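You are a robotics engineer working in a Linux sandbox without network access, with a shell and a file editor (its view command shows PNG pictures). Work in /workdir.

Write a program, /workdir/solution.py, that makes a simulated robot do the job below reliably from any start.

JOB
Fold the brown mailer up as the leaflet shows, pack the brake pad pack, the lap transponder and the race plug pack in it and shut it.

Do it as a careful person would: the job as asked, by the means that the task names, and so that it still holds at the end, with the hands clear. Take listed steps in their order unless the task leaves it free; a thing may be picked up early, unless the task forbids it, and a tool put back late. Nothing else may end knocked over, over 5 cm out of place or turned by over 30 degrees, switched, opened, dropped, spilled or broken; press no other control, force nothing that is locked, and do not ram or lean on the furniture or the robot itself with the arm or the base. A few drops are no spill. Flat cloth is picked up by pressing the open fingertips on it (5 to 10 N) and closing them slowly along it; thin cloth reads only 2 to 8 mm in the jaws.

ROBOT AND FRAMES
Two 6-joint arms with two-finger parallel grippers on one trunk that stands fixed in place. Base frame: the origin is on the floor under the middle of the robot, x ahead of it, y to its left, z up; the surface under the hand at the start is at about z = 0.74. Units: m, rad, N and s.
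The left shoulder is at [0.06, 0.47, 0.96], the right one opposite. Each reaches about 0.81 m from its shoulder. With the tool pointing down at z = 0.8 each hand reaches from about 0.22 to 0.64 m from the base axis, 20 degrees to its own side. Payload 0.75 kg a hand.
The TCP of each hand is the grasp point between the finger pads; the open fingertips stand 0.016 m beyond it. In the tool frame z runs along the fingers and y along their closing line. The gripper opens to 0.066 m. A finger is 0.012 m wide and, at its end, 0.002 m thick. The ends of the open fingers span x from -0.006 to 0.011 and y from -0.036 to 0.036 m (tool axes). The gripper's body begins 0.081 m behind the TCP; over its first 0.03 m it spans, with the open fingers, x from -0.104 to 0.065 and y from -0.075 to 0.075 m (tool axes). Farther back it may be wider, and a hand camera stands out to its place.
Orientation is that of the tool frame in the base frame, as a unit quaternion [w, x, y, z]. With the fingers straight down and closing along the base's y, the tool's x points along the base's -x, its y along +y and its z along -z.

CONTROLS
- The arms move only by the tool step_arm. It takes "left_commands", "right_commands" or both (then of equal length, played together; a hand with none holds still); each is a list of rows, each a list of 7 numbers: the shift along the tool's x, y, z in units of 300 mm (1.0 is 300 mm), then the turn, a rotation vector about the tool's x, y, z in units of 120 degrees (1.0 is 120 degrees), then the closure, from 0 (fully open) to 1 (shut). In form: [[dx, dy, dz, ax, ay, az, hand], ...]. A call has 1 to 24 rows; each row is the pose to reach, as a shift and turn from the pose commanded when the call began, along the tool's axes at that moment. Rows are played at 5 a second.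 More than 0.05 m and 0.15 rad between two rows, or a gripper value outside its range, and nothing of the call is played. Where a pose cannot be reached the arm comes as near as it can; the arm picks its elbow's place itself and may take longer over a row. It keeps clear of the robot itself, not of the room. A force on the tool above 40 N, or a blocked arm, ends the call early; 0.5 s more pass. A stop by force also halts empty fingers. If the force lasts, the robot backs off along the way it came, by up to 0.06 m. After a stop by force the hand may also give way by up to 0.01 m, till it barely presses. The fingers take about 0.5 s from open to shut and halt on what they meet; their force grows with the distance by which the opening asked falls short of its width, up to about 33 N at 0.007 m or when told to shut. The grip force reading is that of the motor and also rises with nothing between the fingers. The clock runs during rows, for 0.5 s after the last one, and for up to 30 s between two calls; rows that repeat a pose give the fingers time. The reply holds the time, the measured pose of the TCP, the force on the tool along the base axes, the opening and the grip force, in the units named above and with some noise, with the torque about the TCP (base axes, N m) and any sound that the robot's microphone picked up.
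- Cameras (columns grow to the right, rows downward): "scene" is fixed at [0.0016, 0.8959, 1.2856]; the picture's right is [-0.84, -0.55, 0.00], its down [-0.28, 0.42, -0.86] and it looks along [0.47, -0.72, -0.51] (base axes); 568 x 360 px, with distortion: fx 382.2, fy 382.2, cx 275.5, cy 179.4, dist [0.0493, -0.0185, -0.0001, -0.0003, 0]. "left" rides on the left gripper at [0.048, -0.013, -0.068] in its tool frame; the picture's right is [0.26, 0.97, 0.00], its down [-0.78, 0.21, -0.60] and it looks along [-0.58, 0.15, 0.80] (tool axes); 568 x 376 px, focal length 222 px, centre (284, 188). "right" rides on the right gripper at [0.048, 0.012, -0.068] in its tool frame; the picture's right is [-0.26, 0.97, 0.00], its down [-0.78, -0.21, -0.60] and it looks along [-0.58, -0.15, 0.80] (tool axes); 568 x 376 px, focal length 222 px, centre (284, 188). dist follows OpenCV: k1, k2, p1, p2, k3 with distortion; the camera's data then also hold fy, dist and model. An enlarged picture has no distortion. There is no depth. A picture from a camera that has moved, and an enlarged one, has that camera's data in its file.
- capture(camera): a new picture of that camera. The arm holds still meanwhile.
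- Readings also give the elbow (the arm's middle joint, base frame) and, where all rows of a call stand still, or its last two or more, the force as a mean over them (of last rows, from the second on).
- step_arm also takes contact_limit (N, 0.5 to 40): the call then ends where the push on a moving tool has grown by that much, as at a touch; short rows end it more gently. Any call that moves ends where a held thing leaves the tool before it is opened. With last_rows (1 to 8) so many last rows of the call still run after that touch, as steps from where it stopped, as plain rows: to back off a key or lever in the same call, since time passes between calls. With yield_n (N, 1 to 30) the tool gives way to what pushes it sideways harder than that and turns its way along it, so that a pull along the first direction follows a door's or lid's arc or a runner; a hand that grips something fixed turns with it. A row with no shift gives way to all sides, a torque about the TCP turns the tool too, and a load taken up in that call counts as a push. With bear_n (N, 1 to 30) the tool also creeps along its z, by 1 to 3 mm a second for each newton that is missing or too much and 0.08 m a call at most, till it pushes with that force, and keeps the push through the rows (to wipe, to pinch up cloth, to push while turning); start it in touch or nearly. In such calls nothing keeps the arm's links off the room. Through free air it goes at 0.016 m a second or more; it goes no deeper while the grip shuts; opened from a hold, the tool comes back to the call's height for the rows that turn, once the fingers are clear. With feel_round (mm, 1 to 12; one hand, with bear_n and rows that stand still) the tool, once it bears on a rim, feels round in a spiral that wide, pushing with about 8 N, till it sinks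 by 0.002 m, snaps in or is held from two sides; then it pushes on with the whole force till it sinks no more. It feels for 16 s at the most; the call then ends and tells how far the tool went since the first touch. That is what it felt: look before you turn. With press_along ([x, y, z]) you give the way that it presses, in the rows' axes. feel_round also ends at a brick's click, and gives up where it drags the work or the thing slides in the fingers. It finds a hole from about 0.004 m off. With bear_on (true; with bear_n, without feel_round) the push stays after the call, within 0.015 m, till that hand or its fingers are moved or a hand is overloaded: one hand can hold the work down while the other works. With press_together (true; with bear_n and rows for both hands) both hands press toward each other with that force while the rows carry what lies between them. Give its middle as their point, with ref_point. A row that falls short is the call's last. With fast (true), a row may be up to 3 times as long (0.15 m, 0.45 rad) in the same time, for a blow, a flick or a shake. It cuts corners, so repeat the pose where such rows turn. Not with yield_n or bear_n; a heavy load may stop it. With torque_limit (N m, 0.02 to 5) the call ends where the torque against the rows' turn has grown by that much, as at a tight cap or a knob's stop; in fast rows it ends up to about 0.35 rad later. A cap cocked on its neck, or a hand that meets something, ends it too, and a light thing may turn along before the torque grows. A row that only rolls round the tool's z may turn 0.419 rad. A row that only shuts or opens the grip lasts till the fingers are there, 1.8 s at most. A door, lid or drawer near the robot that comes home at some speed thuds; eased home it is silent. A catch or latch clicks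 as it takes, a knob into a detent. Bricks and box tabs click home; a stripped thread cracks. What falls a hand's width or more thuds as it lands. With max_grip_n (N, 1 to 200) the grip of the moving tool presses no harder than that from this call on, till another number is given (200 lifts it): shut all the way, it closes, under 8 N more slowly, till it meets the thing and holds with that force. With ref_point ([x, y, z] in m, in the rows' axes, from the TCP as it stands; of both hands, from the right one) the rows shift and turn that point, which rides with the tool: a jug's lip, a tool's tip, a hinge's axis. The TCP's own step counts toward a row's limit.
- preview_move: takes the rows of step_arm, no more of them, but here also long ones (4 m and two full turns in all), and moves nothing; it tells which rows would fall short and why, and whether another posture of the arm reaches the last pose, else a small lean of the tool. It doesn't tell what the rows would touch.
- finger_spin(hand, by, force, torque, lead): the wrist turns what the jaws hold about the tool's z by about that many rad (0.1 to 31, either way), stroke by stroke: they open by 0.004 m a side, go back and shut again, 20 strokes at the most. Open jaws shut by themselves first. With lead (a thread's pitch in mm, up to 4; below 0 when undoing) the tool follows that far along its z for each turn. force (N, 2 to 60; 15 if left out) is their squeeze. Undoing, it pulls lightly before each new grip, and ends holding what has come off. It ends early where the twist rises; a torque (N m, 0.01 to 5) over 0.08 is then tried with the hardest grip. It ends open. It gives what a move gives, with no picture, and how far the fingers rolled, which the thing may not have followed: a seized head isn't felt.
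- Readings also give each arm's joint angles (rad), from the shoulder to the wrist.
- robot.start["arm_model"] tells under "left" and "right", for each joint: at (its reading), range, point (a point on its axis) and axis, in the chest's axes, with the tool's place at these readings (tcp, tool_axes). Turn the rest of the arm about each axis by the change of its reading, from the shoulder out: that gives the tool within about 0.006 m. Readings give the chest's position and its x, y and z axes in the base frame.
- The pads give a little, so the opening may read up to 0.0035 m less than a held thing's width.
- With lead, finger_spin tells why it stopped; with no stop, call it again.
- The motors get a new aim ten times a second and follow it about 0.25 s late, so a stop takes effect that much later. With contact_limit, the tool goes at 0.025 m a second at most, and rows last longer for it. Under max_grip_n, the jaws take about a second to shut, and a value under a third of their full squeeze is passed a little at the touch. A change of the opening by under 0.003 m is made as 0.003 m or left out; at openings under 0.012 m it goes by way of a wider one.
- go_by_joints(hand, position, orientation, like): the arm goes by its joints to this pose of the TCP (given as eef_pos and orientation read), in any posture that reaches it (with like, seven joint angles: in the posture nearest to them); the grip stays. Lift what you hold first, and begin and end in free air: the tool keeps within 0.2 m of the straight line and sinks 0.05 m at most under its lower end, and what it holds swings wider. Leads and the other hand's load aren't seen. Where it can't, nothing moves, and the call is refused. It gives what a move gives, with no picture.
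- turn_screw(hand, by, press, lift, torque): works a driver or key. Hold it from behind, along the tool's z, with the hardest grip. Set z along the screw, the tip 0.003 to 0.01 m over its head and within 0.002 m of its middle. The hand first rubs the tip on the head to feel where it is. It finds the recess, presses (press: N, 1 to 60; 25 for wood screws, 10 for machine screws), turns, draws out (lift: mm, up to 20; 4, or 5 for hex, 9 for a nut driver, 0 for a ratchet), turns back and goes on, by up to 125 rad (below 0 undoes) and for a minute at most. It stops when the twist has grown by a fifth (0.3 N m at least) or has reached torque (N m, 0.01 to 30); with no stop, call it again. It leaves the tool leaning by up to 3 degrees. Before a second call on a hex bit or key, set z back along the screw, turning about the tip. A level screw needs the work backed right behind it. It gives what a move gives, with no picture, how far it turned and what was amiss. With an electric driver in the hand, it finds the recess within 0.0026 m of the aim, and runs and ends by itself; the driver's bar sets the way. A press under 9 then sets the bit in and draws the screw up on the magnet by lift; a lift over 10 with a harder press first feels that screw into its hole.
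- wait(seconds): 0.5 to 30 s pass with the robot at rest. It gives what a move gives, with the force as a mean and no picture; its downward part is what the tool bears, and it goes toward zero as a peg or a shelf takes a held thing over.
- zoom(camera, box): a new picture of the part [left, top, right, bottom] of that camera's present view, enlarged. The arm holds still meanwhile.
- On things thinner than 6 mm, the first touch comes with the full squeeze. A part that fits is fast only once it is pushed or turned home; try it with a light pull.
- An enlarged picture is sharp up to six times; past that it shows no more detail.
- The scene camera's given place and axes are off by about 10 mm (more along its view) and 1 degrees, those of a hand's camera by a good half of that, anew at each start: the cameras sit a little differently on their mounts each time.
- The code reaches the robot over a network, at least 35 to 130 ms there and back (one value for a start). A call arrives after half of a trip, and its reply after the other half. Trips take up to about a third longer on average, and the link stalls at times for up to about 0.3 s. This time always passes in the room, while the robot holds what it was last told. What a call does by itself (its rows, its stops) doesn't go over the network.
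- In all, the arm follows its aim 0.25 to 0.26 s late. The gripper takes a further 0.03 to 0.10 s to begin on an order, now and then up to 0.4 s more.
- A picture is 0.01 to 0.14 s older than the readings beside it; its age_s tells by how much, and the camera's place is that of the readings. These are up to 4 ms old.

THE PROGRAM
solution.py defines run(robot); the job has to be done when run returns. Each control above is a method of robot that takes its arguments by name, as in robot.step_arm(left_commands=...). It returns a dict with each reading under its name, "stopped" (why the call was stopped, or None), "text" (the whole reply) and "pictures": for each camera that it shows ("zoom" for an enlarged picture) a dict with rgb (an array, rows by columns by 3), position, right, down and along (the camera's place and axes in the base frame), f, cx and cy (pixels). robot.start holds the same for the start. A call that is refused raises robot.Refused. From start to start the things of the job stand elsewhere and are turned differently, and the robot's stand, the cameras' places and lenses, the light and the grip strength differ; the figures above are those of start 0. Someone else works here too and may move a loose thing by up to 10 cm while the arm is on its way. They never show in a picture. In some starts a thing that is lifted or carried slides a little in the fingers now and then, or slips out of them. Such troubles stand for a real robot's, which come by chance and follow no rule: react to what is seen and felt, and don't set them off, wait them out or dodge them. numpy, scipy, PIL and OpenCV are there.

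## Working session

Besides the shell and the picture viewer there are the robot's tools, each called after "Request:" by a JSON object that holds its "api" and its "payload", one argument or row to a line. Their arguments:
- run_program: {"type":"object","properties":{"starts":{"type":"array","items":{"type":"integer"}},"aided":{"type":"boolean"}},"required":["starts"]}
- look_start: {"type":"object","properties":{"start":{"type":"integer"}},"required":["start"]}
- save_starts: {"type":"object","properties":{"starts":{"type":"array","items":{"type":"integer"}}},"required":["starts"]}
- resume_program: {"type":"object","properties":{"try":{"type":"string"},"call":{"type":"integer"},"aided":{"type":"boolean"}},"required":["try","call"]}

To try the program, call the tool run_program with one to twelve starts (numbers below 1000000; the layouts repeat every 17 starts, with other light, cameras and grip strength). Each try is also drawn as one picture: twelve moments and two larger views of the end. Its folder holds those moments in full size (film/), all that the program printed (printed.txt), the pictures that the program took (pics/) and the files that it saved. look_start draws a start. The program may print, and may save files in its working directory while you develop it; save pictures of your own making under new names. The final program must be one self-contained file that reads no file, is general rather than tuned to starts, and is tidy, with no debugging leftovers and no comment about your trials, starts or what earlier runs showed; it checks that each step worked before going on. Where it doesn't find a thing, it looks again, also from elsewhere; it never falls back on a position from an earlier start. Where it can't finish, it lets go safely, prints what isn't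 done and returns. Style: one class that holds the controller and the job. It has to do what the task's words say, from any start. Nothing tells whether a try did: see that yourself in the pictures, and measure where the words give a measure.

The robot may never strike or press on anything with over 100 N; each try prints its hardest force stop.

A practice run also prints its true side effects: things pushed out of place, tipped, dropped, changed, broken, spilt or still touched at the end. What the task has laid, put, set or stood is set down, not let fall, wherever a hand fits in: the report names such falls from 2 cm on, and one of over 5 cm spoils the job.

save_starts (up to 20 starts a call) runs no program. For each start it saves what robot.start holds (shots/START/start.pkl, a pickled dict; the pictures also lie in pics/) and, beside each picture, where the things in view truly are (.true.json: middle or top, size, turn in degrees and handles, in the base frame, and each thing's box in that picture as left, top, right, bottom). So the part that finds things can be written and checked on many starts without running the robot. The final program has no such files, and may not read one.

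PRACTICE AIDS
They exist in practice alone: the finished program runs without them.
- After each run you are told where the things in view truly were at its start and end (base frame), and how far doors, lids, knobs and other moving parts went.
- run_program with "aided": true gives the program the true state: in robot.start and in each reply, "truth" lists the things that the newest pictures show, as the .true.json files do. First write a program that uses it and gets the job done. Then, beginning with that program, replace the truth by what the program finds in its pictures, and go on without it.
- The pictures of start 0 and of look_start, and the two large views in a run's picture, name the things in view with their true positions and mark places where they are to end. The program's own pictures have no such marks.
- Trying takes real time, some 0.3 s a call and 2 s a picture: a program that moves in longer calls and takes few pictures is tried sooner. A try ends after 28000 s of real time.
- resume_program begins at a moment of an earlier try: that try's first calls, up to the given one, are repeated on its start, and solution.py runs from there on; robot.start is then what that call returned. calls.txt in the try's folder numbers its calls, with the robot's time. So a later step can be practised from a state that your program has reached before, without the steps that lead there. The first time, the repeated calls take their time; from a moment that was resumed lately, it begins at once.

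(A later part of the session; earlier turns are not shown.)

```bash
cd /workdir && ls && ls dev
```

```text
dev
pics
runs
shots
solution.py
start0
tools_mont.py
ba0.py
base0.py
base1.py
build.py
cal0.py
dry.py
e1.py
e10.py
e11.py
e2.py
e3.py
e4.py
e5.py
e6.py
e7.py
e8.py
e9.py
fing0.py
geo.py
id0.py
id1.py
kin.py
lib.py
opt.py
p0_head.py
p1_arm.py
p2_see.py
p3_start.py
p4_moves.py
p9_dev.py
pics.py
vis0.py
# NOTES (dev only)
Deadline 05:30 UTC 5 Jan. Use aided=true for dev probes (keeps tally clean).
```

```bash
cd /workdir && cat dev/p0_head.py dev/p1_arm.py
```

```text
"""Folds a roll-end mailer from its flat blank, packs three things in it and shuts it.

Lengths are in metres and angles in degrees unless a name says otherwise. Places on the mailer are
given in millimetres in its own frame: u along the floor panel to the right, v towards the lid and
w up from the table.
"""
import cv2
import numpy as np
from scipy.ndimage import map_coordinates
from scipy.optimize import least_squares
from scipy.spatial.transform import Rotation

HANDS = ("left", "right")
SIDE = {"left": -1, "right": 1}
OTHER = {"left": "right", "right": "left"}
TABLE = 0.74
UP = np.array([0.0, 0, 1])
SPRING = 16.0
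HOLD = 25.0
PARK = (190, -50, 170), (15, 10, 15)
ASIDE = (235, -10, 130)

# The arm: shoulder places, links, joint ranges and how the soft joints behave.
SHOULDER = {"left": np.array([0.06, 0.47, 0.9599]), "right": np.array([0.06, -0.47, 0.9599])}
JOINT_SIGN = {"left": np.array([-1.0, 1, 1, -1, 1, -1]), "right": np.ones(6)}
UPPER_ARM, FOREARM, HAND = np.array([0.0595, 0, 0.3]), 0.3, 0.1997
JOINT_LOW = np.array([-3.02, -1.78, 0.1, -3.0, -1.78, -3.3])
JOINT_HIGH = np.array([3.02, 1.19, 3.07, 3.0, 2.16, 3.3])
ROLL_STOP = 3.02
STIFFNESS = np.array([77.0, 300, 340, 65, 150, 20])
DEAD_BAND = np.array([0.0022, 0.0117, 0.0068, 0.0015, 0.004, 0.0015])
SAG = np.array([0, 0.0026, 0.0026, 0.01, 0.008, 0])
TIP = np.array([0.003, 0, 0.016])
FULL_OPEN = 0.066

# The hand cameras on their mounts, in the tool frame.
MOUNT = {
    "left": (np.array([0.0475, -0.0125, -0.0685]),
             np.array([[0.2564, -0.7755, -0.577], [0.9666, 0.2055, 0.1532], [0, -0.597, 0.8022]])),
    "right": (np.array([0.0475, 0.0125, -0.0685]),
              np.array([[-0.2564, -0.7755, -0.577], [0.9666, -0.2055, -0.1532], [0, -0.597, 0.8022]])),
}

# The right half of the blank: for each panel its parent, hinge point, hinge axis and outline.
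CARD = 2.8
PANELS = {
    "floor": (None, (0, 0), (1, 0), [(-88.3, -54.1), (88.3, -54.1), (88.3, 54.1), (-88.3, 54.1)]),
    "front": ("floor", (0, -54.1), (-1, 0),
              [(-85, -112.8), (-10.6, -112.8), (-9.2, -107.4), (-5.3, -103.5), (0, -102.1), (5.3, -103.5),
               (9.2, -107.4), (10.6, -112.8), (85, -112.8), (85, -54.1), (-85, -54.1)]),
    "back": ("floor", (0, 54.1), (1, 0), [(-85, 54.1), (85, 54.1), (85, 113), (-85, 113)]),
    "lid": ("back", (0, 113), (1, 0), [(-77.3, 113), (77.3, 113), (77.3, 217.3), (-77.3, 217.3)]),
    "tuck": ("lid", (0, 217.3), (1, 0),
             [(72.4, 217.3), (72.4, 250.5), (70.9, 258.2), (66.5, 264.7), (60, 269.1), (52.4, 270.6), (-52.4, 270.6),
              (-60, 269.1), (-66.5, 264.7), (-70.9, 258.2), (-72.4, 250.5), (-72.4, 217.3)]),
}
SIDE_PANELS = {
    "front ear": ("front", 85, [(85, -110.8), (109.5, -109.2), (134.5, -95), (134.5, -60.4), (131.4, -57.2), (85, -57.2)]),
    "back ear": ("back", 85, [(85, 57.2), (131.4, 57.2), (134.5, 60.4), (134.5, 95), (109.5, 109.2), (85, 110.8)]),
    "outer": ("floor", 88.3, [(88.3, -55.4), (147.4, -55.4), (147.4, 55.4), (88.3, 55.4)]),
    "top": ("outer", 147.4, [(147.4, -51.1), (154, -51.1), (154, 51.1), (147.4, 51.1)]),
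    "inner": ("top", 154, [(154, -51.1), (210.5, -48.3), (210.5, 48.3), (154, 51.1)]),
    "wing": ("lid", 77.3, [(77.3, 115), (82, 115.7), (92.9, 120.1), (103, 127.6), (115.2, 141.3), (126.9, 159.6),
                           (126.9, 193.6), (77.3, 211)]),
}
for _side, _word in ((-1, "left "), (1, "right ")):
    for _name, (_parent, _u, _outline) in SIDE_PANELS.items():
        PANELS[_word + _name] = (_word + _parent if _parent in SIDE_PANELS else _parent, (_side * _u, 0), (0, -_side),
                                 [(_side * u, v) for u, v in _outline][::_side])
SLOTS = [[(a * u, b * v) for u, v in ((79.2, 17), (79.2, 39.5), (83.8, 39.5), (83.8, 17))][::a * b]
         for a in (-1, 1) for b in (-1, 1)]


def rx(a):
    c, s = np.cos(a), np.sin(a)
    return np.array([[1.0, 0, 0], [0, c, -s], [0, s, c]])


def ry(a):
    c, s = np.cos(a), np.sin(a)
    return np.array([[c, 0, s], [0, 1.0, 0], [-s, 0, c]])


def rz(a):
    c, s = np.cos(a), np.sin(a)
    return np.array([[c, -s, 0], [s, c, 0], [0, 0, 1.0]])


def turn(vector):
    return cv2.Rodrigues(np.array(vector, float))[0]


def turn_vector(matrix):
    return Rotation.from_matrix(matrix).as_rotvec()


def unit(vector):
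    vector = np.asarray(vector, float)
    return vector / np.linalg.norm(vector, axis=-1, keepdims=True)


def wrap(angle):
    return (angle + np.pi) % (2 * np.pi) - np.pi


def lean(towards, tilt, roll=0.0):
    """Tool axes with the fingers tilted from straight down towards an azimuth, then rolled."""
    return rz(np.radians(towards)) @ ry(np.radians(180 - tilt)) @ rz(np.radians(roll))


def chain(hand, q):
    """The TCP, the tool axes and each joint's point and axis at these joint angles."""
    r0 = rz(q[0])
    r1 = r0 @ ry(q[1])
    r2 = r1 @ ry(q[2])
    r3 = r2 @ rz(q[3])
    r4 = r3 @ ry(q[4])
    axes = r4 @ rz(q[5])
    elbow = SHOULDER[hand] + r1 @ UPPER_ARM
    wrist = elbow + r2[:, 2] * FOREARM
    points = np.array([SHOULDER[hand], SHOULDER[hand], elbow, wrist, wrist, wrist])
    hinges = np.array([r0[:, 2], r0[:, 1], r0[:, 1], r2[:, 2], r3[:, 1], r4[:, 2]])
    return wrist + axes[:, 2] * HAND, axes, points, hinges


def weight_torque(hand, q):
    """The torque of the arm's own weight on each joint."""
    tcp, _, points, hinges = chain(hand, q)
    middles = [(points[1] + points[2]) / 2, (points[2] + points[3]) / 2, 0.55 * points[3] + 0.45 * tcp]
    torque = np.zeros(6)
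    for middle, weight, joints in zip(middles, (7.8, 5.9, 7.8), (2, 3, 6)):
        arm = middle - points[:joints]
        torque[:joints] += weight * (arm[:, 0] * hinges[:joints, 1] - arm[:, 1] * hinges[:joints, 0])
    return torque


def solve_joints(hand, tcp, axes, near):
    """The joint angles nearest to `near` that reach this pose, or None."""
    w = tcp - axes[:, 2] * HAND - SHOULDER[hand]
    reach, upper = np.hypot(w[0], w[1]), np.linalg.norm(UPPER_ARM)
    crank = np.arctan2(UPPER_ARM[0], UPPER_ARM[2])
    cosine = (reach ** 2 + w[2] ** 2 - upper ** 2 - FOREARM ** 2) / (2 * upper * FOREARM)
    if abs(cosine) > 0.995:
        return None
    bend = np.arccos(cosine)
    q0, q2 = np.arctan2(w[1], w[0]), bend + crank
    q1 = np.arctan2(reach, w[2]) - np.arctan2(FOREARM * np.sin(bend), upper + FOREARM * np.cos(bend)) - crank
    m = (rz(q0) @ ry(q1 + q2)).T @ axes
    q3, q4, q5 = np.arctan2(m[1, 2], m[0, 2]), np.arccos(np.clip(m[2, 2], -1, 1)), np.arctan2(m[2, 1], -m[2, 0])
    both = [near + wrap(np.array(q) - near) for q in ((q0, q1, q2, q3, q4, q5), (q0, q1, q2, q3 + np.pi, -q4, q5 + np.pi))]
    return min(both, key=lambda q: np.abs(q - near).sum())


def panel_frames(angles, base="floor"):
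    """For each panel the shift and turn from its place on the flat blank to its folded place, with `base` lying flat."""
    frames = {"floor": (np.zeros(3), np.eye(3))}
    for name, (parent, point, axis, _) in PANELS.items():
        if parent:
            shift, axes = frames[parent]
            hinge, fold = np.array([*point, CARD / 2]), turn(np.array([*axis, 0]) * np.radians(angles[name]))
            frames[name] = (shift + axes @ (hinge - fold @ hinge), axes @ fold)
    origin, back = frames[base]
    return {name: ((shift - origin) @ back, back.T @ axes) for name, (shift, axes) in frames.items()}


def project(view, points):
    """Pixel places and depths of points in a picture."""
    d = (points - view["at"]) @ view["axes"]
    depth = d[..., 2]
    x, y = d[..., 0] / np.maximum(depth, 1e-3), d[..., 1] / np.maximum(depth, 1e-3)
    if "dist" in view:
        k1, k2, p1, p2, k3 = view["dist"][:5]
        r2 = np.minimum(x * x + y * y, 1.5)
        gain = 1 + r2 * (k1 + r2 * (k2 + r2 * k3))
        x, y = x * gain + 2 * p1 * x * y + p2 * (r2 + 2 * x * x), y * gain + p1 * (r2 + 2 * y * y) + 2 * p2 * x * y
    return np.stack([view["cx"] + view["f"] * x, view["cy"] + view.get("fy", view["f"]) * y], -1), depth


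def sample(image, pixels):
    """Interpolated values of an image; NaN outside it."""
    where = [pixels[..., 1] - 0.5, pixels[..., 0] - 0.5]
    if image.ndim == 2:
        return map_coordinates(image, where, order=1, cval=np.nan)
    return np.stack([map_coordinates(image[..., k], where, order=1, cval=np.nan) for k in range(image.shape[2])], -1)


class Stuck(Exception):
    """A step did not work and cannot be made good."""


class Packer:
    def __init__(self, robot):
        self.robot = robot
        self.reading = robot.start
        self.closure = {h: 0.0 for h in HANDS}
        self.error = {h: np.zeros(18) for h in HANDS}
        self.scene_error = np.zeros(6)
        arm = np.r_[0.006, 0.008, 0.008, 0.02, 0.035, 0.035, [0.004] * 3, [0.006] * 3, [0.008] * 3, 0.001, 0.001, 0.003]
        self.belief = np.zeros(45), np.diag(np.r_[1, 1, 1, arm, arm, [0.012] * 3, [0.015] * 3] ** -2.0)
        self.servo = {h: np.r_[DEAD_BAND, SAG] for h in HANDS}
        self.bearing = {h: None for h in HANDS}
        self.servo_log = {h: [] for h in HANDS}
        self.aim = {h: chain(h, self.joints(h) - SAG * weight_torque(h, self.joints(h)))[:2] for h in HANDS}
        self.goal = {h: self.tip(h) for h in HANDS}
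        self.place = np.zeros(3)
        self.angles = {name: 0.0 for name in PANELS}
        self.base = "floor"

    # ---------------------------------------------------------------- the arms

    def joints(self, hand):
        """The joint angles as read, sharpened with the finer reading of the TCP."""
        q = np.array(self.reading[hand + "_joint angles"])[[0, 1, 3, 4, 5, 6]] * JOINT_SIGN[hand]
        tcp, _, points, hinges = chain(hand, q)
        jacobian = np.cross(hinges, tcp - points).T
        miss = np.array(self.reading[hand + "_eef_pos"]) - tcp
        return q + jacobian.T @ np.linalg.solve(jacobian @ jacobian.T + 0.02 * np.eye(3), miss)

    def true_tool(self, hand, q, error=None, torque=None):
        """Where the TCP and the tool axes really are when the joints read q."""
        e = self.error[hand] if error is None else error
        bent = q + e[:6]
        bent[[1, 2, 4]] += e[15:18] * (weight_torque(hand, q) if torque is None else torque)[[1, 2, 4]]
        tcp, axes = chain(hand, bent)[:2]
        return tcp + e[6:9], axes

    def tip(self, hand):
        """The place between the fingertips and the tool axes, as they really are."""
        tcp, axes = self.true_tool(hand, self.joints(hand))
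        return tcp + axes @ TIP, axes

    def joints_for(self, hand, tip, axes, near):
        """The joint readings that put the fingertips at this pose, or None where they cannot."""
        e = self.error[hand]
        q = solve_joints(hand, tip - axes @ TIP - e[6:9], axes, near + e[:6])
        if q is None:
            return None
        q = q - e[:6]
        q[[1, 2, 4]] -= e[15:18] * weight_torque(hand, q)[[1, 2, 4]]
        if np.any((q < JOINT_LOW) | (q > JOINT_HIGH)):
            return None
        return np.r_[q[:5], np.clip(q[5], -ROLL_STOP, ROLL_STOP)]

    def line(self, hand, tip=None, axes=None, gap=None, speed=0.14, push=None, start=None):
        """Rows (tip, axes, closure, push) along a straight line from the last goal or from `start`."""
        p0, r0, c0 = start[:3] if start else (*self.goal[hand], self.closure[hand])
        tip, axes = p0 if tip is None else np.asarray(tip, float), r0 if axes is None else axes
        closure = c0 if gap is None else float(np.clip(1 - gap / FULL_OPEN, 0, 1))
        swing = turn_vector(r0.T @ axes)
        count = int(np.ceil(max(np.linalg.norm(tip - p0) / (speed * 0.2), np.linalg.norm(swing) / 0.11, 1)))
        return [(p0 + (tip - p0) * s, r0 @ turn(swing * s), closure, push) for s in np.arange(1, count + 1) / count]

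    def route(self, hand, stops):
        """Rows through several stops, each a dict of the arguments of `line`."""
        rows = []
        for stop in stops:
            rows += self.line(hand, start=rows[-1] if rows else None, **stop)
        return rows

    def commands(self, hand, rows):
        """The poses to command so that the soft joints follow these rows in spite of friction and sag."""
        band, sag = self.servo[hand][:6], self.servo[hand][6:]
        q, out = self.joints(hand), []
        rest, lead = self.bearing[hand] or (q, np.zeros(6))
        for tip, axes, closure, push in rows:
            q = self.joints_for(hand, tip, axes, q)
            if q is None:
                raise Stuck("the %s arm cannot reach %s" % (hand, np.round(tip, 3)))
            moving = np.abs(q - rest) > 0.0006
            lead = np.where(moving, np.sign(q - rest), lead)
            rest = np.where(moving, q, rest)
            torque = weight_torque(hand, q)
            aim = q + lead * band - sag * torque
            if push is not None:
                tcp, _, points, hinges = chain(hand, q)
                aim += np.cross(hinges, tcp + axes @ TIP - points) @ push / STIFFNESS
            out.append((*chain(hand, aim)[:2], closure, q, lead, torque))
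        self.bearing[hand] = None if rows[-1][3] is None else (rest, lead)
        return out

    def play(self, free=False, squeeze=None, **paths):
        """Runs the rows of one hand or both. With `free` nothing is touched, and the servo model learns."""
        count = max(len(rows) for rows in paths.values())
        paths = {h: rows + rows[-1:] * (count - len(rows)) for h, rows in paths.items()}
        plans = {h: self.commands(h, rows) for h, rows in paths.items()}
        steps, before = [], {h: self.aim[h] for h in plans}
        for k in range(count):
            now = {h: plans[h][k] for h in plans}
            swings = {h: turn_vector(before[h][1].T @ now[h][1]) for h in plans}
            parts = int(np.ceil(max(max(np.linalg.norm(now[h][0] - before[h][0]) / 0.047,
                                        np.linalg.norm(swings[h]) / 0.143, 1) for h in plans)))
            for s in np.arange(1, parts + 1) / parts:
                steps.append({h: (before[h][0] + (now[h][0] - before[h][0]) * s, before[h][1] @ turn(swings[h] * s),
                                  now[h][2]) for h in plans})
            before = now
        for h, rows in paths.items():
            self.goal[h], self.closure[h] = rows[-1][:2], rows[-1][2]
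        size = int(np.ceil(len(steps) / np.ceil(len(steps) / 24)))
        for first in range(0, len(steps), size):
            self.send(steps[first:first + size], squeeze)
        if free:
            for h in plans:
                self.learn_servo(h, plans[h])

    def send(self, steps, squeeze=None):
        calls = {} if squeeze is None else {"max_grip_n": float(squeeze)}
        for h in steps[0]:
            tcp, axes = self.aim[h]
            calls[h + "_commands"] = [
                [*map(float, axes.T @ (s[h][0] - tcp) / 0.3), *map(float, turn_vector(axes.T @ s[h][1]) / np.radians(120)),
                 float(s[h][2])] for s in steps]
            self.aim[h] = steps[-1][h][:2]
        self.reading = self.robot.step_arm(**calls)
        notes = self.reading["text"].split("time:")[0] + " ".join(k for k in self.reading if "reach" in k)
        if self.reading["stopped"] or "reach" in notes:
            self.trouble(self.reading["text"])
            for h in HANDS:
                if h in steps[0] or h in (self.reading["stopped"] or ""):
                    self.aim[h] = chain(h, self.joints(h))[:2]

    def learn_servo(self, hand, plan):
        """Fits each joint's dead band and sag to where free moves have come to rest."""
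        q, lead, torque = plan[-1][3:]
        aim = solve_joints(hand, *self.aim[hand], q)
        if aim is None or len(plan) < 3:
            return
        steady = (lead * (q - plan[max(len(plan) - 5, 0)][3]) > 0.012) & (abs(q[4]) > 0.25)
        self.servo_log[hand].append((self.joints(hand) - aim, lead, torque, steady))
        miss, lead, torque, steady = (np.array(column) for column in zip(*self.servo_log[hand]))
        for j, noise in ((0, 0.002), (1, 0.0015), (2, 0.002), (4, 0.0035)):
            rows = np.c_[-lead[:, j], torque[:, j]][steady[:, j]] / noise
            prior = np.diag([1 / (0.25 * DEAD_BAND[j]), 1 / (0.3 * SAG[j] + 1e-9)])
            wanted = np.r_[miss[steady[:, j], j] / noise, prior @ [DEAD_BAND[j], SAG[j]]]
            self.servo[hand][[j, 6 + j]] = np.linalg.lstsq(np.vstack([rows, prior]), wanted, rcond=None)[0]

    def move(self, hand, tip=None, axes=None, gap=None, speed=0.14, push=None, free=False):
        self.play(free=free, **{hand: self.line(hand, tip, axes, gap, speed, push)})

    def settle(self, hand, within=0.0008, tries=3):
        """Works the fingertips onto their goal in free air."""
        tip, axes = self.goal[hand]
        for _ in range(tries):
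            if np.linalg.norm(self.tip(hand)[0] - tip) < within:
                break
            self.play(**{hand: [(tip, axes, self.closure[hand], None)] * 2})

    def grip(self, hand, gap, squeeze=None, rows=3):
        closure = float(np.clip(1 - gap / FULL_OPEN, 0, 1))
        self.closure[hand] = closure
        self.send([{hand: (*self.aim[hand], closure)}] * rows, squeeze)

    def jump(self, hand, tip, axes, near=None):
        """Goes to a pose by the joints, after which the commanded pose is known exactly."""
        q = self.joints_for(hand, np.asarray(tip, float), axes, self.joints(hand) if near is None else near)
        if q is None:
            raise Stuck("the %s arm cannot reach %s" % (hand, np.round(tip, 3)))
        tcp, aimed = chain(hand, q - self.servo[hand][6:] * weight_torque(hand, q))[:2]
        x, y, z, w = map(float, Rotation.from_matrix(aimed).as_quat())
        self.reading = self.robot.go_by_joints(hand=hand, position=list(map(float, tcp)), orientation=[w, x, y, z],
                                               like=list(map(float, np.insert(q * JOINT_SIGN[hand], 2, 0))))
        self.aim[hand], self.goal[hand], self.bearing[hand] = (tcp, aimed), (np.asarray(tip, float), axes), None
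```

```bash
cd /workdir && cat dev/p2_see.py dev/p3_start.py
```

```text
    # ---------------------------------------------------------------- the cameras

    def view_of(self, camera, picture):
        """A picture with all that is needed to place its camera."""
        view = {k: picture[k] for k in ("f", "fy", "cx", "cy", "dist") if k in picture}
        axes = Rotation.from_matrix(np.c_[picture["right"], picture["down"], picture["along"]]).as_matrix()
        view.update(camera=camera, given=(np.array(picture["position"]), axes),
                    image=cv2.GaussianBlur(picture["rgb"].astype(np.float32), (0, 0), 0.6))
        if camera in HANDS:
            q = self.joints(camera)
            view.update(q=q, torque=weight_torque(camera, q), read=chain(camera, q)[:2],
                        gap=self.reading[camera + "_gripper_width"])
        return self.posed(view)

    def posed(self, view, error=None):
        """Sets the camera's corrected place and axes in a view."""
        camera, (at, axes) = view["camera"], view["given"]
        if camera == "scene":
            e = self.scene_error if error is None else error
            view.update(at=at + e[:3], axes=turn(e[3:]) @ axes)
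            return view
        e = self.error[camera] if error is None else error
        tcp, tool = self.true_tool(camera, view["q"], e, view["torque"])
        read_tcp, read_tool = view["read"]
        view.update(at=tcp + tool @ (read_tool.T @ (at - read_tcp) + e[9:12]),
                    axes=tool @ turn(e[12:15]) @ read_tool.T @ axes, tool=(tcp, tool))
        return view

    def look(self, camera, box=None):
        if box is None:
            reply = self.robot.capture(camera=camera)
        else:
            reply = self.robot.zoom(camera=camera, box=[int(b) for b in box])
        self.seen = reply
        return self.view_of(camera, reply["pictures"][camera if box is None else "zoom"])

    @staticmethod
    def colours(image):
        """Masks of card colour and of table colour."""
        r, g, b = np.moveaxis(np.nan_to_num(image) + 1.0, -1, 0)
        card = (r > 1.17 * b) & (r > 0.99 * g) & (r < 1.5 * g) & (r < 2.6 * b) & (r > 55)
        table = (g > 1.12 * r) & (b > 1.03 * r) & (b < 1.35 * g) & (g > 35)
        return card, table

    # ---------------------------------------------------------------- the mailer's frame

    def frame(self, place=None):
        x, y, yaw = self.place if place is None else place
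        return np.array([x, y, TABLE]), rz(yaw)

    def at(self, u, v, w):
        """A place on the mailer in the base frame."""
        origin, axes = self.frame()
        return origin + axes @ np.array([u, v, w], float) / 1000

    def local(self, point):
        origin, axes = self.frame()
        return (point - origin) @ axes * 1000

    # ---------------------------------------------------------------- finding the flat blank

    def find_blank(self, views):
        """Matches the blank's shape against the card and table colours seen on the table top."""
        cell = 0.005
        xs, ys = np.arange(-0.2, 1.1, cell), np.arange(-0.8, 0.8, cell)
        grid = np.stack([*np.meshgrid(xs, ys, indexing="ij"), np.full((len(xs), len(ys)), TABLE)], -1)
        evidence = np.zeros(grid.shape[:2], np.float32)
        for view in views:
            pixels, depth = project(view, grid)
            card, table = self.colours(sample(view["image"], pixels))
            evidence += (card * 1.0 - table) * (depth > 0.05)
        evidence = np.clip(evidence, -1, 1)
        best = (-np.inf, None)
        for yaw in np.radians(np.arange(0, 360, 3)):
            shape = np.zeros((125, 125), np.uint8)
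            for _, _, _, outline in PANELS.values():
                corners = np.array(outline) @ rz(yaw)[:2, :2].T / (1000 * cell) + 62
                cv2.fillPoly(shape, [np.round(corners[:, ::-1] * 16).astype(np.int32)], 1, shift=4)
            template = 2.0 * shape - cv2.dilate(shape, np.ones((11, 11), np.uint8))
            score = cv2.matchTemplate(evidence, template.astype(np.float32), cv2.TM_CCORR) / np.abs(template).sum()
            i, j = np.unravel_index(score.argmax(), score.shape)
            if score[i, j] > best[0]:
                best = (score[i, j], np.array([xs[i + 62], ys[j + 62], wrap(yaw)]))
        return best

    @staticmethod
    def blank_edges(step=5.0):
        """Points along the cut edges of the blank's upper face and the directions out of the card there."""
        outlines = [np.array(panel[3], float) for panel in PANELS.values()]
        points, normals = [], []
        for outline in outlines + [np.array(slot, float) for slot in SLOTS]:
            for a, b in zip(outline, np.roll(outline, -1, 0)):
                count = int(np.linalg.norm(b - a) / step + 0.3)
                normal = unit([b[1] - a[1], a[0] - b[0]])
                for s in (np.arange(count) + 0.5) / max(count, 1):
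                    p = a + (b - a) * s
                    covered = any(cv2.pointPolygonTest(o.astype(np.float32), tuple(p + 2.5 * normal), False) >= 0
                                  for o in outlines)
                    slot = 79 < abs(p[0]) < 84 and abs(p[1]) < 40
                    tab = abs(p[0]) > 210 and 15 < abs(p[1]) < 41
                    if slot or not (covered or tab):
                        points.append([*p, CARD])
                        normals.append([*normal, 0])
        return np.array(points) / 1000, np.array(normals)

    def finger_mask(self, view, margin=0.003):
        """Where the hand's own fingers lie in its picture."""
        mask = np.zeros(view["image"].shape[:2], np.uint8)
        if view["camera"] in HANDS:
            tcp, tool = view["tool"]
            for side in (-1, 1):
                corners = np.array([(x + np.sign(x) * margin, side * (view["gap"] / 2 + y + d * margin), z)
                                    for z, xs, ys in ((0.016 + margin, (-0.003, 0.008), (0, 0.002)),
                                                      (-0.035, (-0.02, 0.022), (0.005, 0.026)),
                                                      (-0.05, (-0.025, 0.028), (0.007, 0.028)))
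                                    for x in xs for y, d in zip(ys, (-1, 1))])
                pixels = project(view, tcp + corners @ tool.T)[0]
                cv2.fillConvexPoly(mask, cv2.convexHull(np.clip(pixels, -4000, 4000).astype(np.int32)), 1)
        return mask > 0

    def scan(self, view, points, normals, reach):
        """Image profiles across model edges: the offsets along them, their pixels and colours, and their directions."""
        pixels, depth = project(view, points)
        along = project(view, points + 1e-4 * normals[1])[0] - pixels
        across = unit(np.c_[along[:, 1], -along[:, 0]] + 1e-12)
        scale = ((project(view, points + 1e-4 * normals[0])[0] - pixels) * across).sum(1) / 1e-4
        across *= np.sign(scale)[:, None]
        width = np.clip(reach * view["f"] / np.maximum(depth, 0.02), 1.5, 45)
        span = np.ceil(np.percentile(width[depth > 0.02], 90) if (depth > 0.02).any() else 2)
        offsets = np.arange(-span - 3, span + 3.1, 0.5)
        profile = sample(view["image"], pixels[:, None] + offsets[None, :, None] * across[:, None])
        return offsets, pixels, profile, across, width, (depth > 0.02) & (np.abs(scale) * depth / view["f"] > 0.2)

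    @staticmethod
    def peaks(strength, offsets, width):
        """The offset of the strongest edge in each profile, to a part of a pixel, and its strength."""
        strength = np.nan_to_num(strength)
        rows = np.arange(len(strength))
        best = np.clip((strength * (np.abs(offsets) <= width[:, None])).argmax(1), 1, len(offsets) - 2)
        a, b, c = strength[rows, best - 1], strength[rows, best], strength[rows, best + 1]
        shift = np.clip(0.5 * (a - c) / np.minimum(a - 2 * b + c, -1e-6), -1, 1)
        return offsets[best] + 0.5 * shift, np.where((b >= a) & (b >= c), b, 0)

    def match_blank(self, view, edges, reach):
        """Finds the flat blank's edges near where the model puts them."""
        origin, axes = self.frame()
        out = edges[1] @ axes.T
        offsets, pixels, profile, across, width, usable = self.scan(
            view, origin + edges[0] @ axes.T, (out, np.cross([0, 0, 1], out)), reach)
        red = profile[..., 0]
        card = self.colours(profile[:, 1:-11])[0] & ~self.colours(profile[:, 9:-3])[0] | \
            self.colours(profile[:, 1:-11])[0] & (red[:, 9:-3] < 0.7 * red[:, 1:-11])
        shift, strength = self.peaks(card * (red[:, 5:-7] - red[:, 7:-5]) / (red[:, 1:-11] + 10), offsets[6:-6], width)
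        found = pixels + across * shift[:, None]
        usable &= (strength > 0.06) & ~(sample(self.finger_mask(view).astype(np.float32), found) != 0)
        return np.flatnonzero(usable), found[usable], across[usable]

    def finger_edges(self, gap):
        """Points on the fingertips' outlines in the tool frame, with the directions along them and out of them."""
        points, along, out = [], [], []
        for side in (-1, 1):
            near, far = np.array([0.008, gap / 2 - 0.0001, 0.016]), np.array([-0.002, gap / 2 - 0.0001, 0.016])
            for a, d, away in ((near + [0.0004, 0.0028, -0.002], [0.0051, 0.0116, -0.026], [1, 0.3, 0.3]),
                               (far + [-0.0007, 0.0002, -0.002], [-0.0099, 0.0028, -0.028], [0, -1, 0]),
                               (near - [0.0015, 0, 0], [-0.007, 0, 0], [0, -1, 0.3])):
                for s in np.linspace(0, 1, 10):
                    points.append((a + s * np.array(d)) * [1, side, 1])
                    along.append(unit(d) * [1, side, 1])
                    out.append(unit(away) * [1, side, 1])
        return np.array(points), np.array(along), np.array(out)

    def match_fingers(self, view, reach):
        tcp, tool = view["tool"]
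        points, along, out = self.finger_edges(view["gap"])
        offsets, pixels, profile, across, width, usable = self.scan(
            view, tcp + points @ tool.T, (out @ tool.T, along @ tool.T), reach)
        light = profile[..., 1]
        dark = light[:, :-12] < 0.62 * light[:, 12:]
        shift, strength = self.peaks(dark * (light[:, 7:-5] - light[:, 5:-7]), offsets[6:-6], width)
        usable &= strength > 6
        return points[usable], (pixels + across * shift[:, None])[usable], across[usable]

    def find_mount(self, view):
        """A first estimate of the hand camera's shift on its mount, from where its open fingers appear."""
        hand = view["camera"]
        light = np.log(view["image"][..., 1] + 12)
        tcp, tool = view["tool"]
        points, along, out = self.finger_edges(view["gap"])
        world = tcp + points @ tool.T
        pixels = project(view, world)[0]
        tangent = project(view, world + 1e-4 * along @ tool.T)[0] - pixels
        across = unit(np.c_[tangent[:, 1], -tangent[:, 0]])
        across *= np.sign(((project(view, world + 1e-4 * out @ tool.T)[0] - pixels) * across).sum(1))[:, None]
        best = np.zeros(3)
        for step, count, width in ((0.0015, 11, 3.0), (0.0005, 4, 1.5)):
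            steps = np.arange(-count, count + 1) * step
            shifts = best + np.stack(np.meshgrid(steps, steps, steps), -1).reshape(-1, 3)
            pixels = project(view, world[None] - (shifts @ tool.T)[:, None])[0]
            width *= view["f"] / 222
            contrast = np.nan_to_num(sample(light, pixels + width * across) - sample(light, pixels - width * across))
            best = shifts[np.clip(contrast, -0.5, 0.7).sum(1).argmax()]
        self.error[hand][9:12] += best

    def calibrate(self, views, finger_views=(), reaches=(0.016, 0.01, 0.006, 0.003, 0.002), keep=False):
        """Fits the blank's place and the errors of the arms and cameras to the edges in the pictures."""
        edges = self.blank_edges()
        mean, information = self.belief
        part = {"left": slice(3, 21), "right": slice(21, 39), "scene": slice(39, 45)}
        x = np.r_[self.place, self.error["left"], self.error["right"], self.scene_error]
        for reach in reaches:
            matches = [(v, False, self.match_blank(self.posed(v), edges, reach)) for v in views]
            matches += [(v, True, self.match_fingers(self.posed(v), min(reach / 4, 0.002))) for v in finger_views]

            def miss(values, view, fingers, match):
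                self.posed(view, values[part[view["camera"]]])
                origin, axes = view["tool"] if fingers else self.frame(values[:3])
                points = origin + (match[0] if fingers else edges[0][match[0]]) @ axes.T
                return ((project(view, points)[0] - match[1]) * match[2]).sum(1)

            for _ in range(4):
                normal, gradient = information.copy(), information @ (x - mean)
                for view, fingers, match in matches:
                    if len(match[0]) < 8:
                        continue
                    free = np.r_[0:3, part[view["camera"]]]
                    r = miss(x, view, fingers, match)
                    slope = np.array([miss(x + 1e-5 * np.eye(45)[k], view, fingers, match) - r for k in free]).T / 1e-5
                    noise = max(0.5, reach * 250)
                    weight = 1 / (1 + (r / noise) ** 2) / (noise ** 2 * max(len(r) / 25, 1))
                    normal[np.ix_(free, free)] += slope.T @ (slope * weight[:, None])
                    gradient[free] += slope.T @ (r * weight)
                x = x - np.linalg.solve(normal, gradient)
            self.place, self.scene_error = x[:3].copy(), x[39:].copy()
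            self.error = {h: x[part[h]].copy() for h in HANDS}
        if keep:
            information = np.eye(45)
            information[3:, 3:] = normal[3:, 3:] - normal[3:, :3] @ np.linalg.solve(normal[:3, :3], normal[:3, 3:])
            self.belief = x, information
        self.goal = {h: self.tip(h) for h in HANDS}
        return [(len(m[0]), float(np.median(np.abs(miss(x, v, f, m)))) if len(m[0]) else np.inf) for v, f, m in matches]

    def lean(self, hand, towards, tilt, roll=0.0):
        """Tool axes in the mailer's frame, written for the right hand and mirrored for the left.

        `towards` is 0 for fingers that point inwards along u and 90 for fingers that point to the lid.
        """
        side = SIDE[hand]
        return lean(np.degrees(self.place[2]) + 90 + side * (90 - towards), tilt, side * roll)

    def spot(self, hand, u, v, w):
        """A place on the mailer with u counted towards this hand's side."""
        return self.at(SIDE[hand] * u, v, w)

    def towards(self, hand, u, v, w):
        return rz(self.place[2]) @ np.array([SIDE[hand] * u, v, w], float)

    def survey(self):
        start = self.robot.start["pictures"]
        self.scene0 = start["scene"]
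        self.views = [self.view_of(c, start[c]) for c in ("scene", *HANDS)]
        for view in self.views[1:]:
            self.find_mount(view)
            self.posed(view)
        score, self.place = self.find_blank(self.views)
        self.calibrate(self.views, self.views[1:])
        for h in HANDS:
            self.jump(h, [0.3, -SIDE[h] * 0.2, 0.97], lean(SIDE[h] * 50, 10))
        fingers = []
        for k, (x, y, z, az, tilt, roll) in enumerate(((0.30, 0.12, 0.92, 50, 5, 0), (0.27, 0.12, 0.84, 20, 20, 0), (0.36, 0.12, 0.85, 90, 35, 90),
                                          (0.36, 0.17, 0.83, 90, 30, 0), (0.47, 0.15, 0.86, 100, 20, 0), (0.36, 0.15, 0.88, 60, 10, 70))):
            self.play(free=True, **{h: self.line(h, [x, -SIDE[h] * y, z], lean(SIDE[h] * az, tilt, SIDE[h] * roll)) for h in HANDS})
            self.views += [self.look(h) for h in HANDS]
            if k == 2:
                fingers = [self.look(h, [164, 105, 404, 264]) for h in HANDS]
        print([(a, round(b, 2)) for a, b in self.calibrate(self.views, fingers, keep=True)])
```

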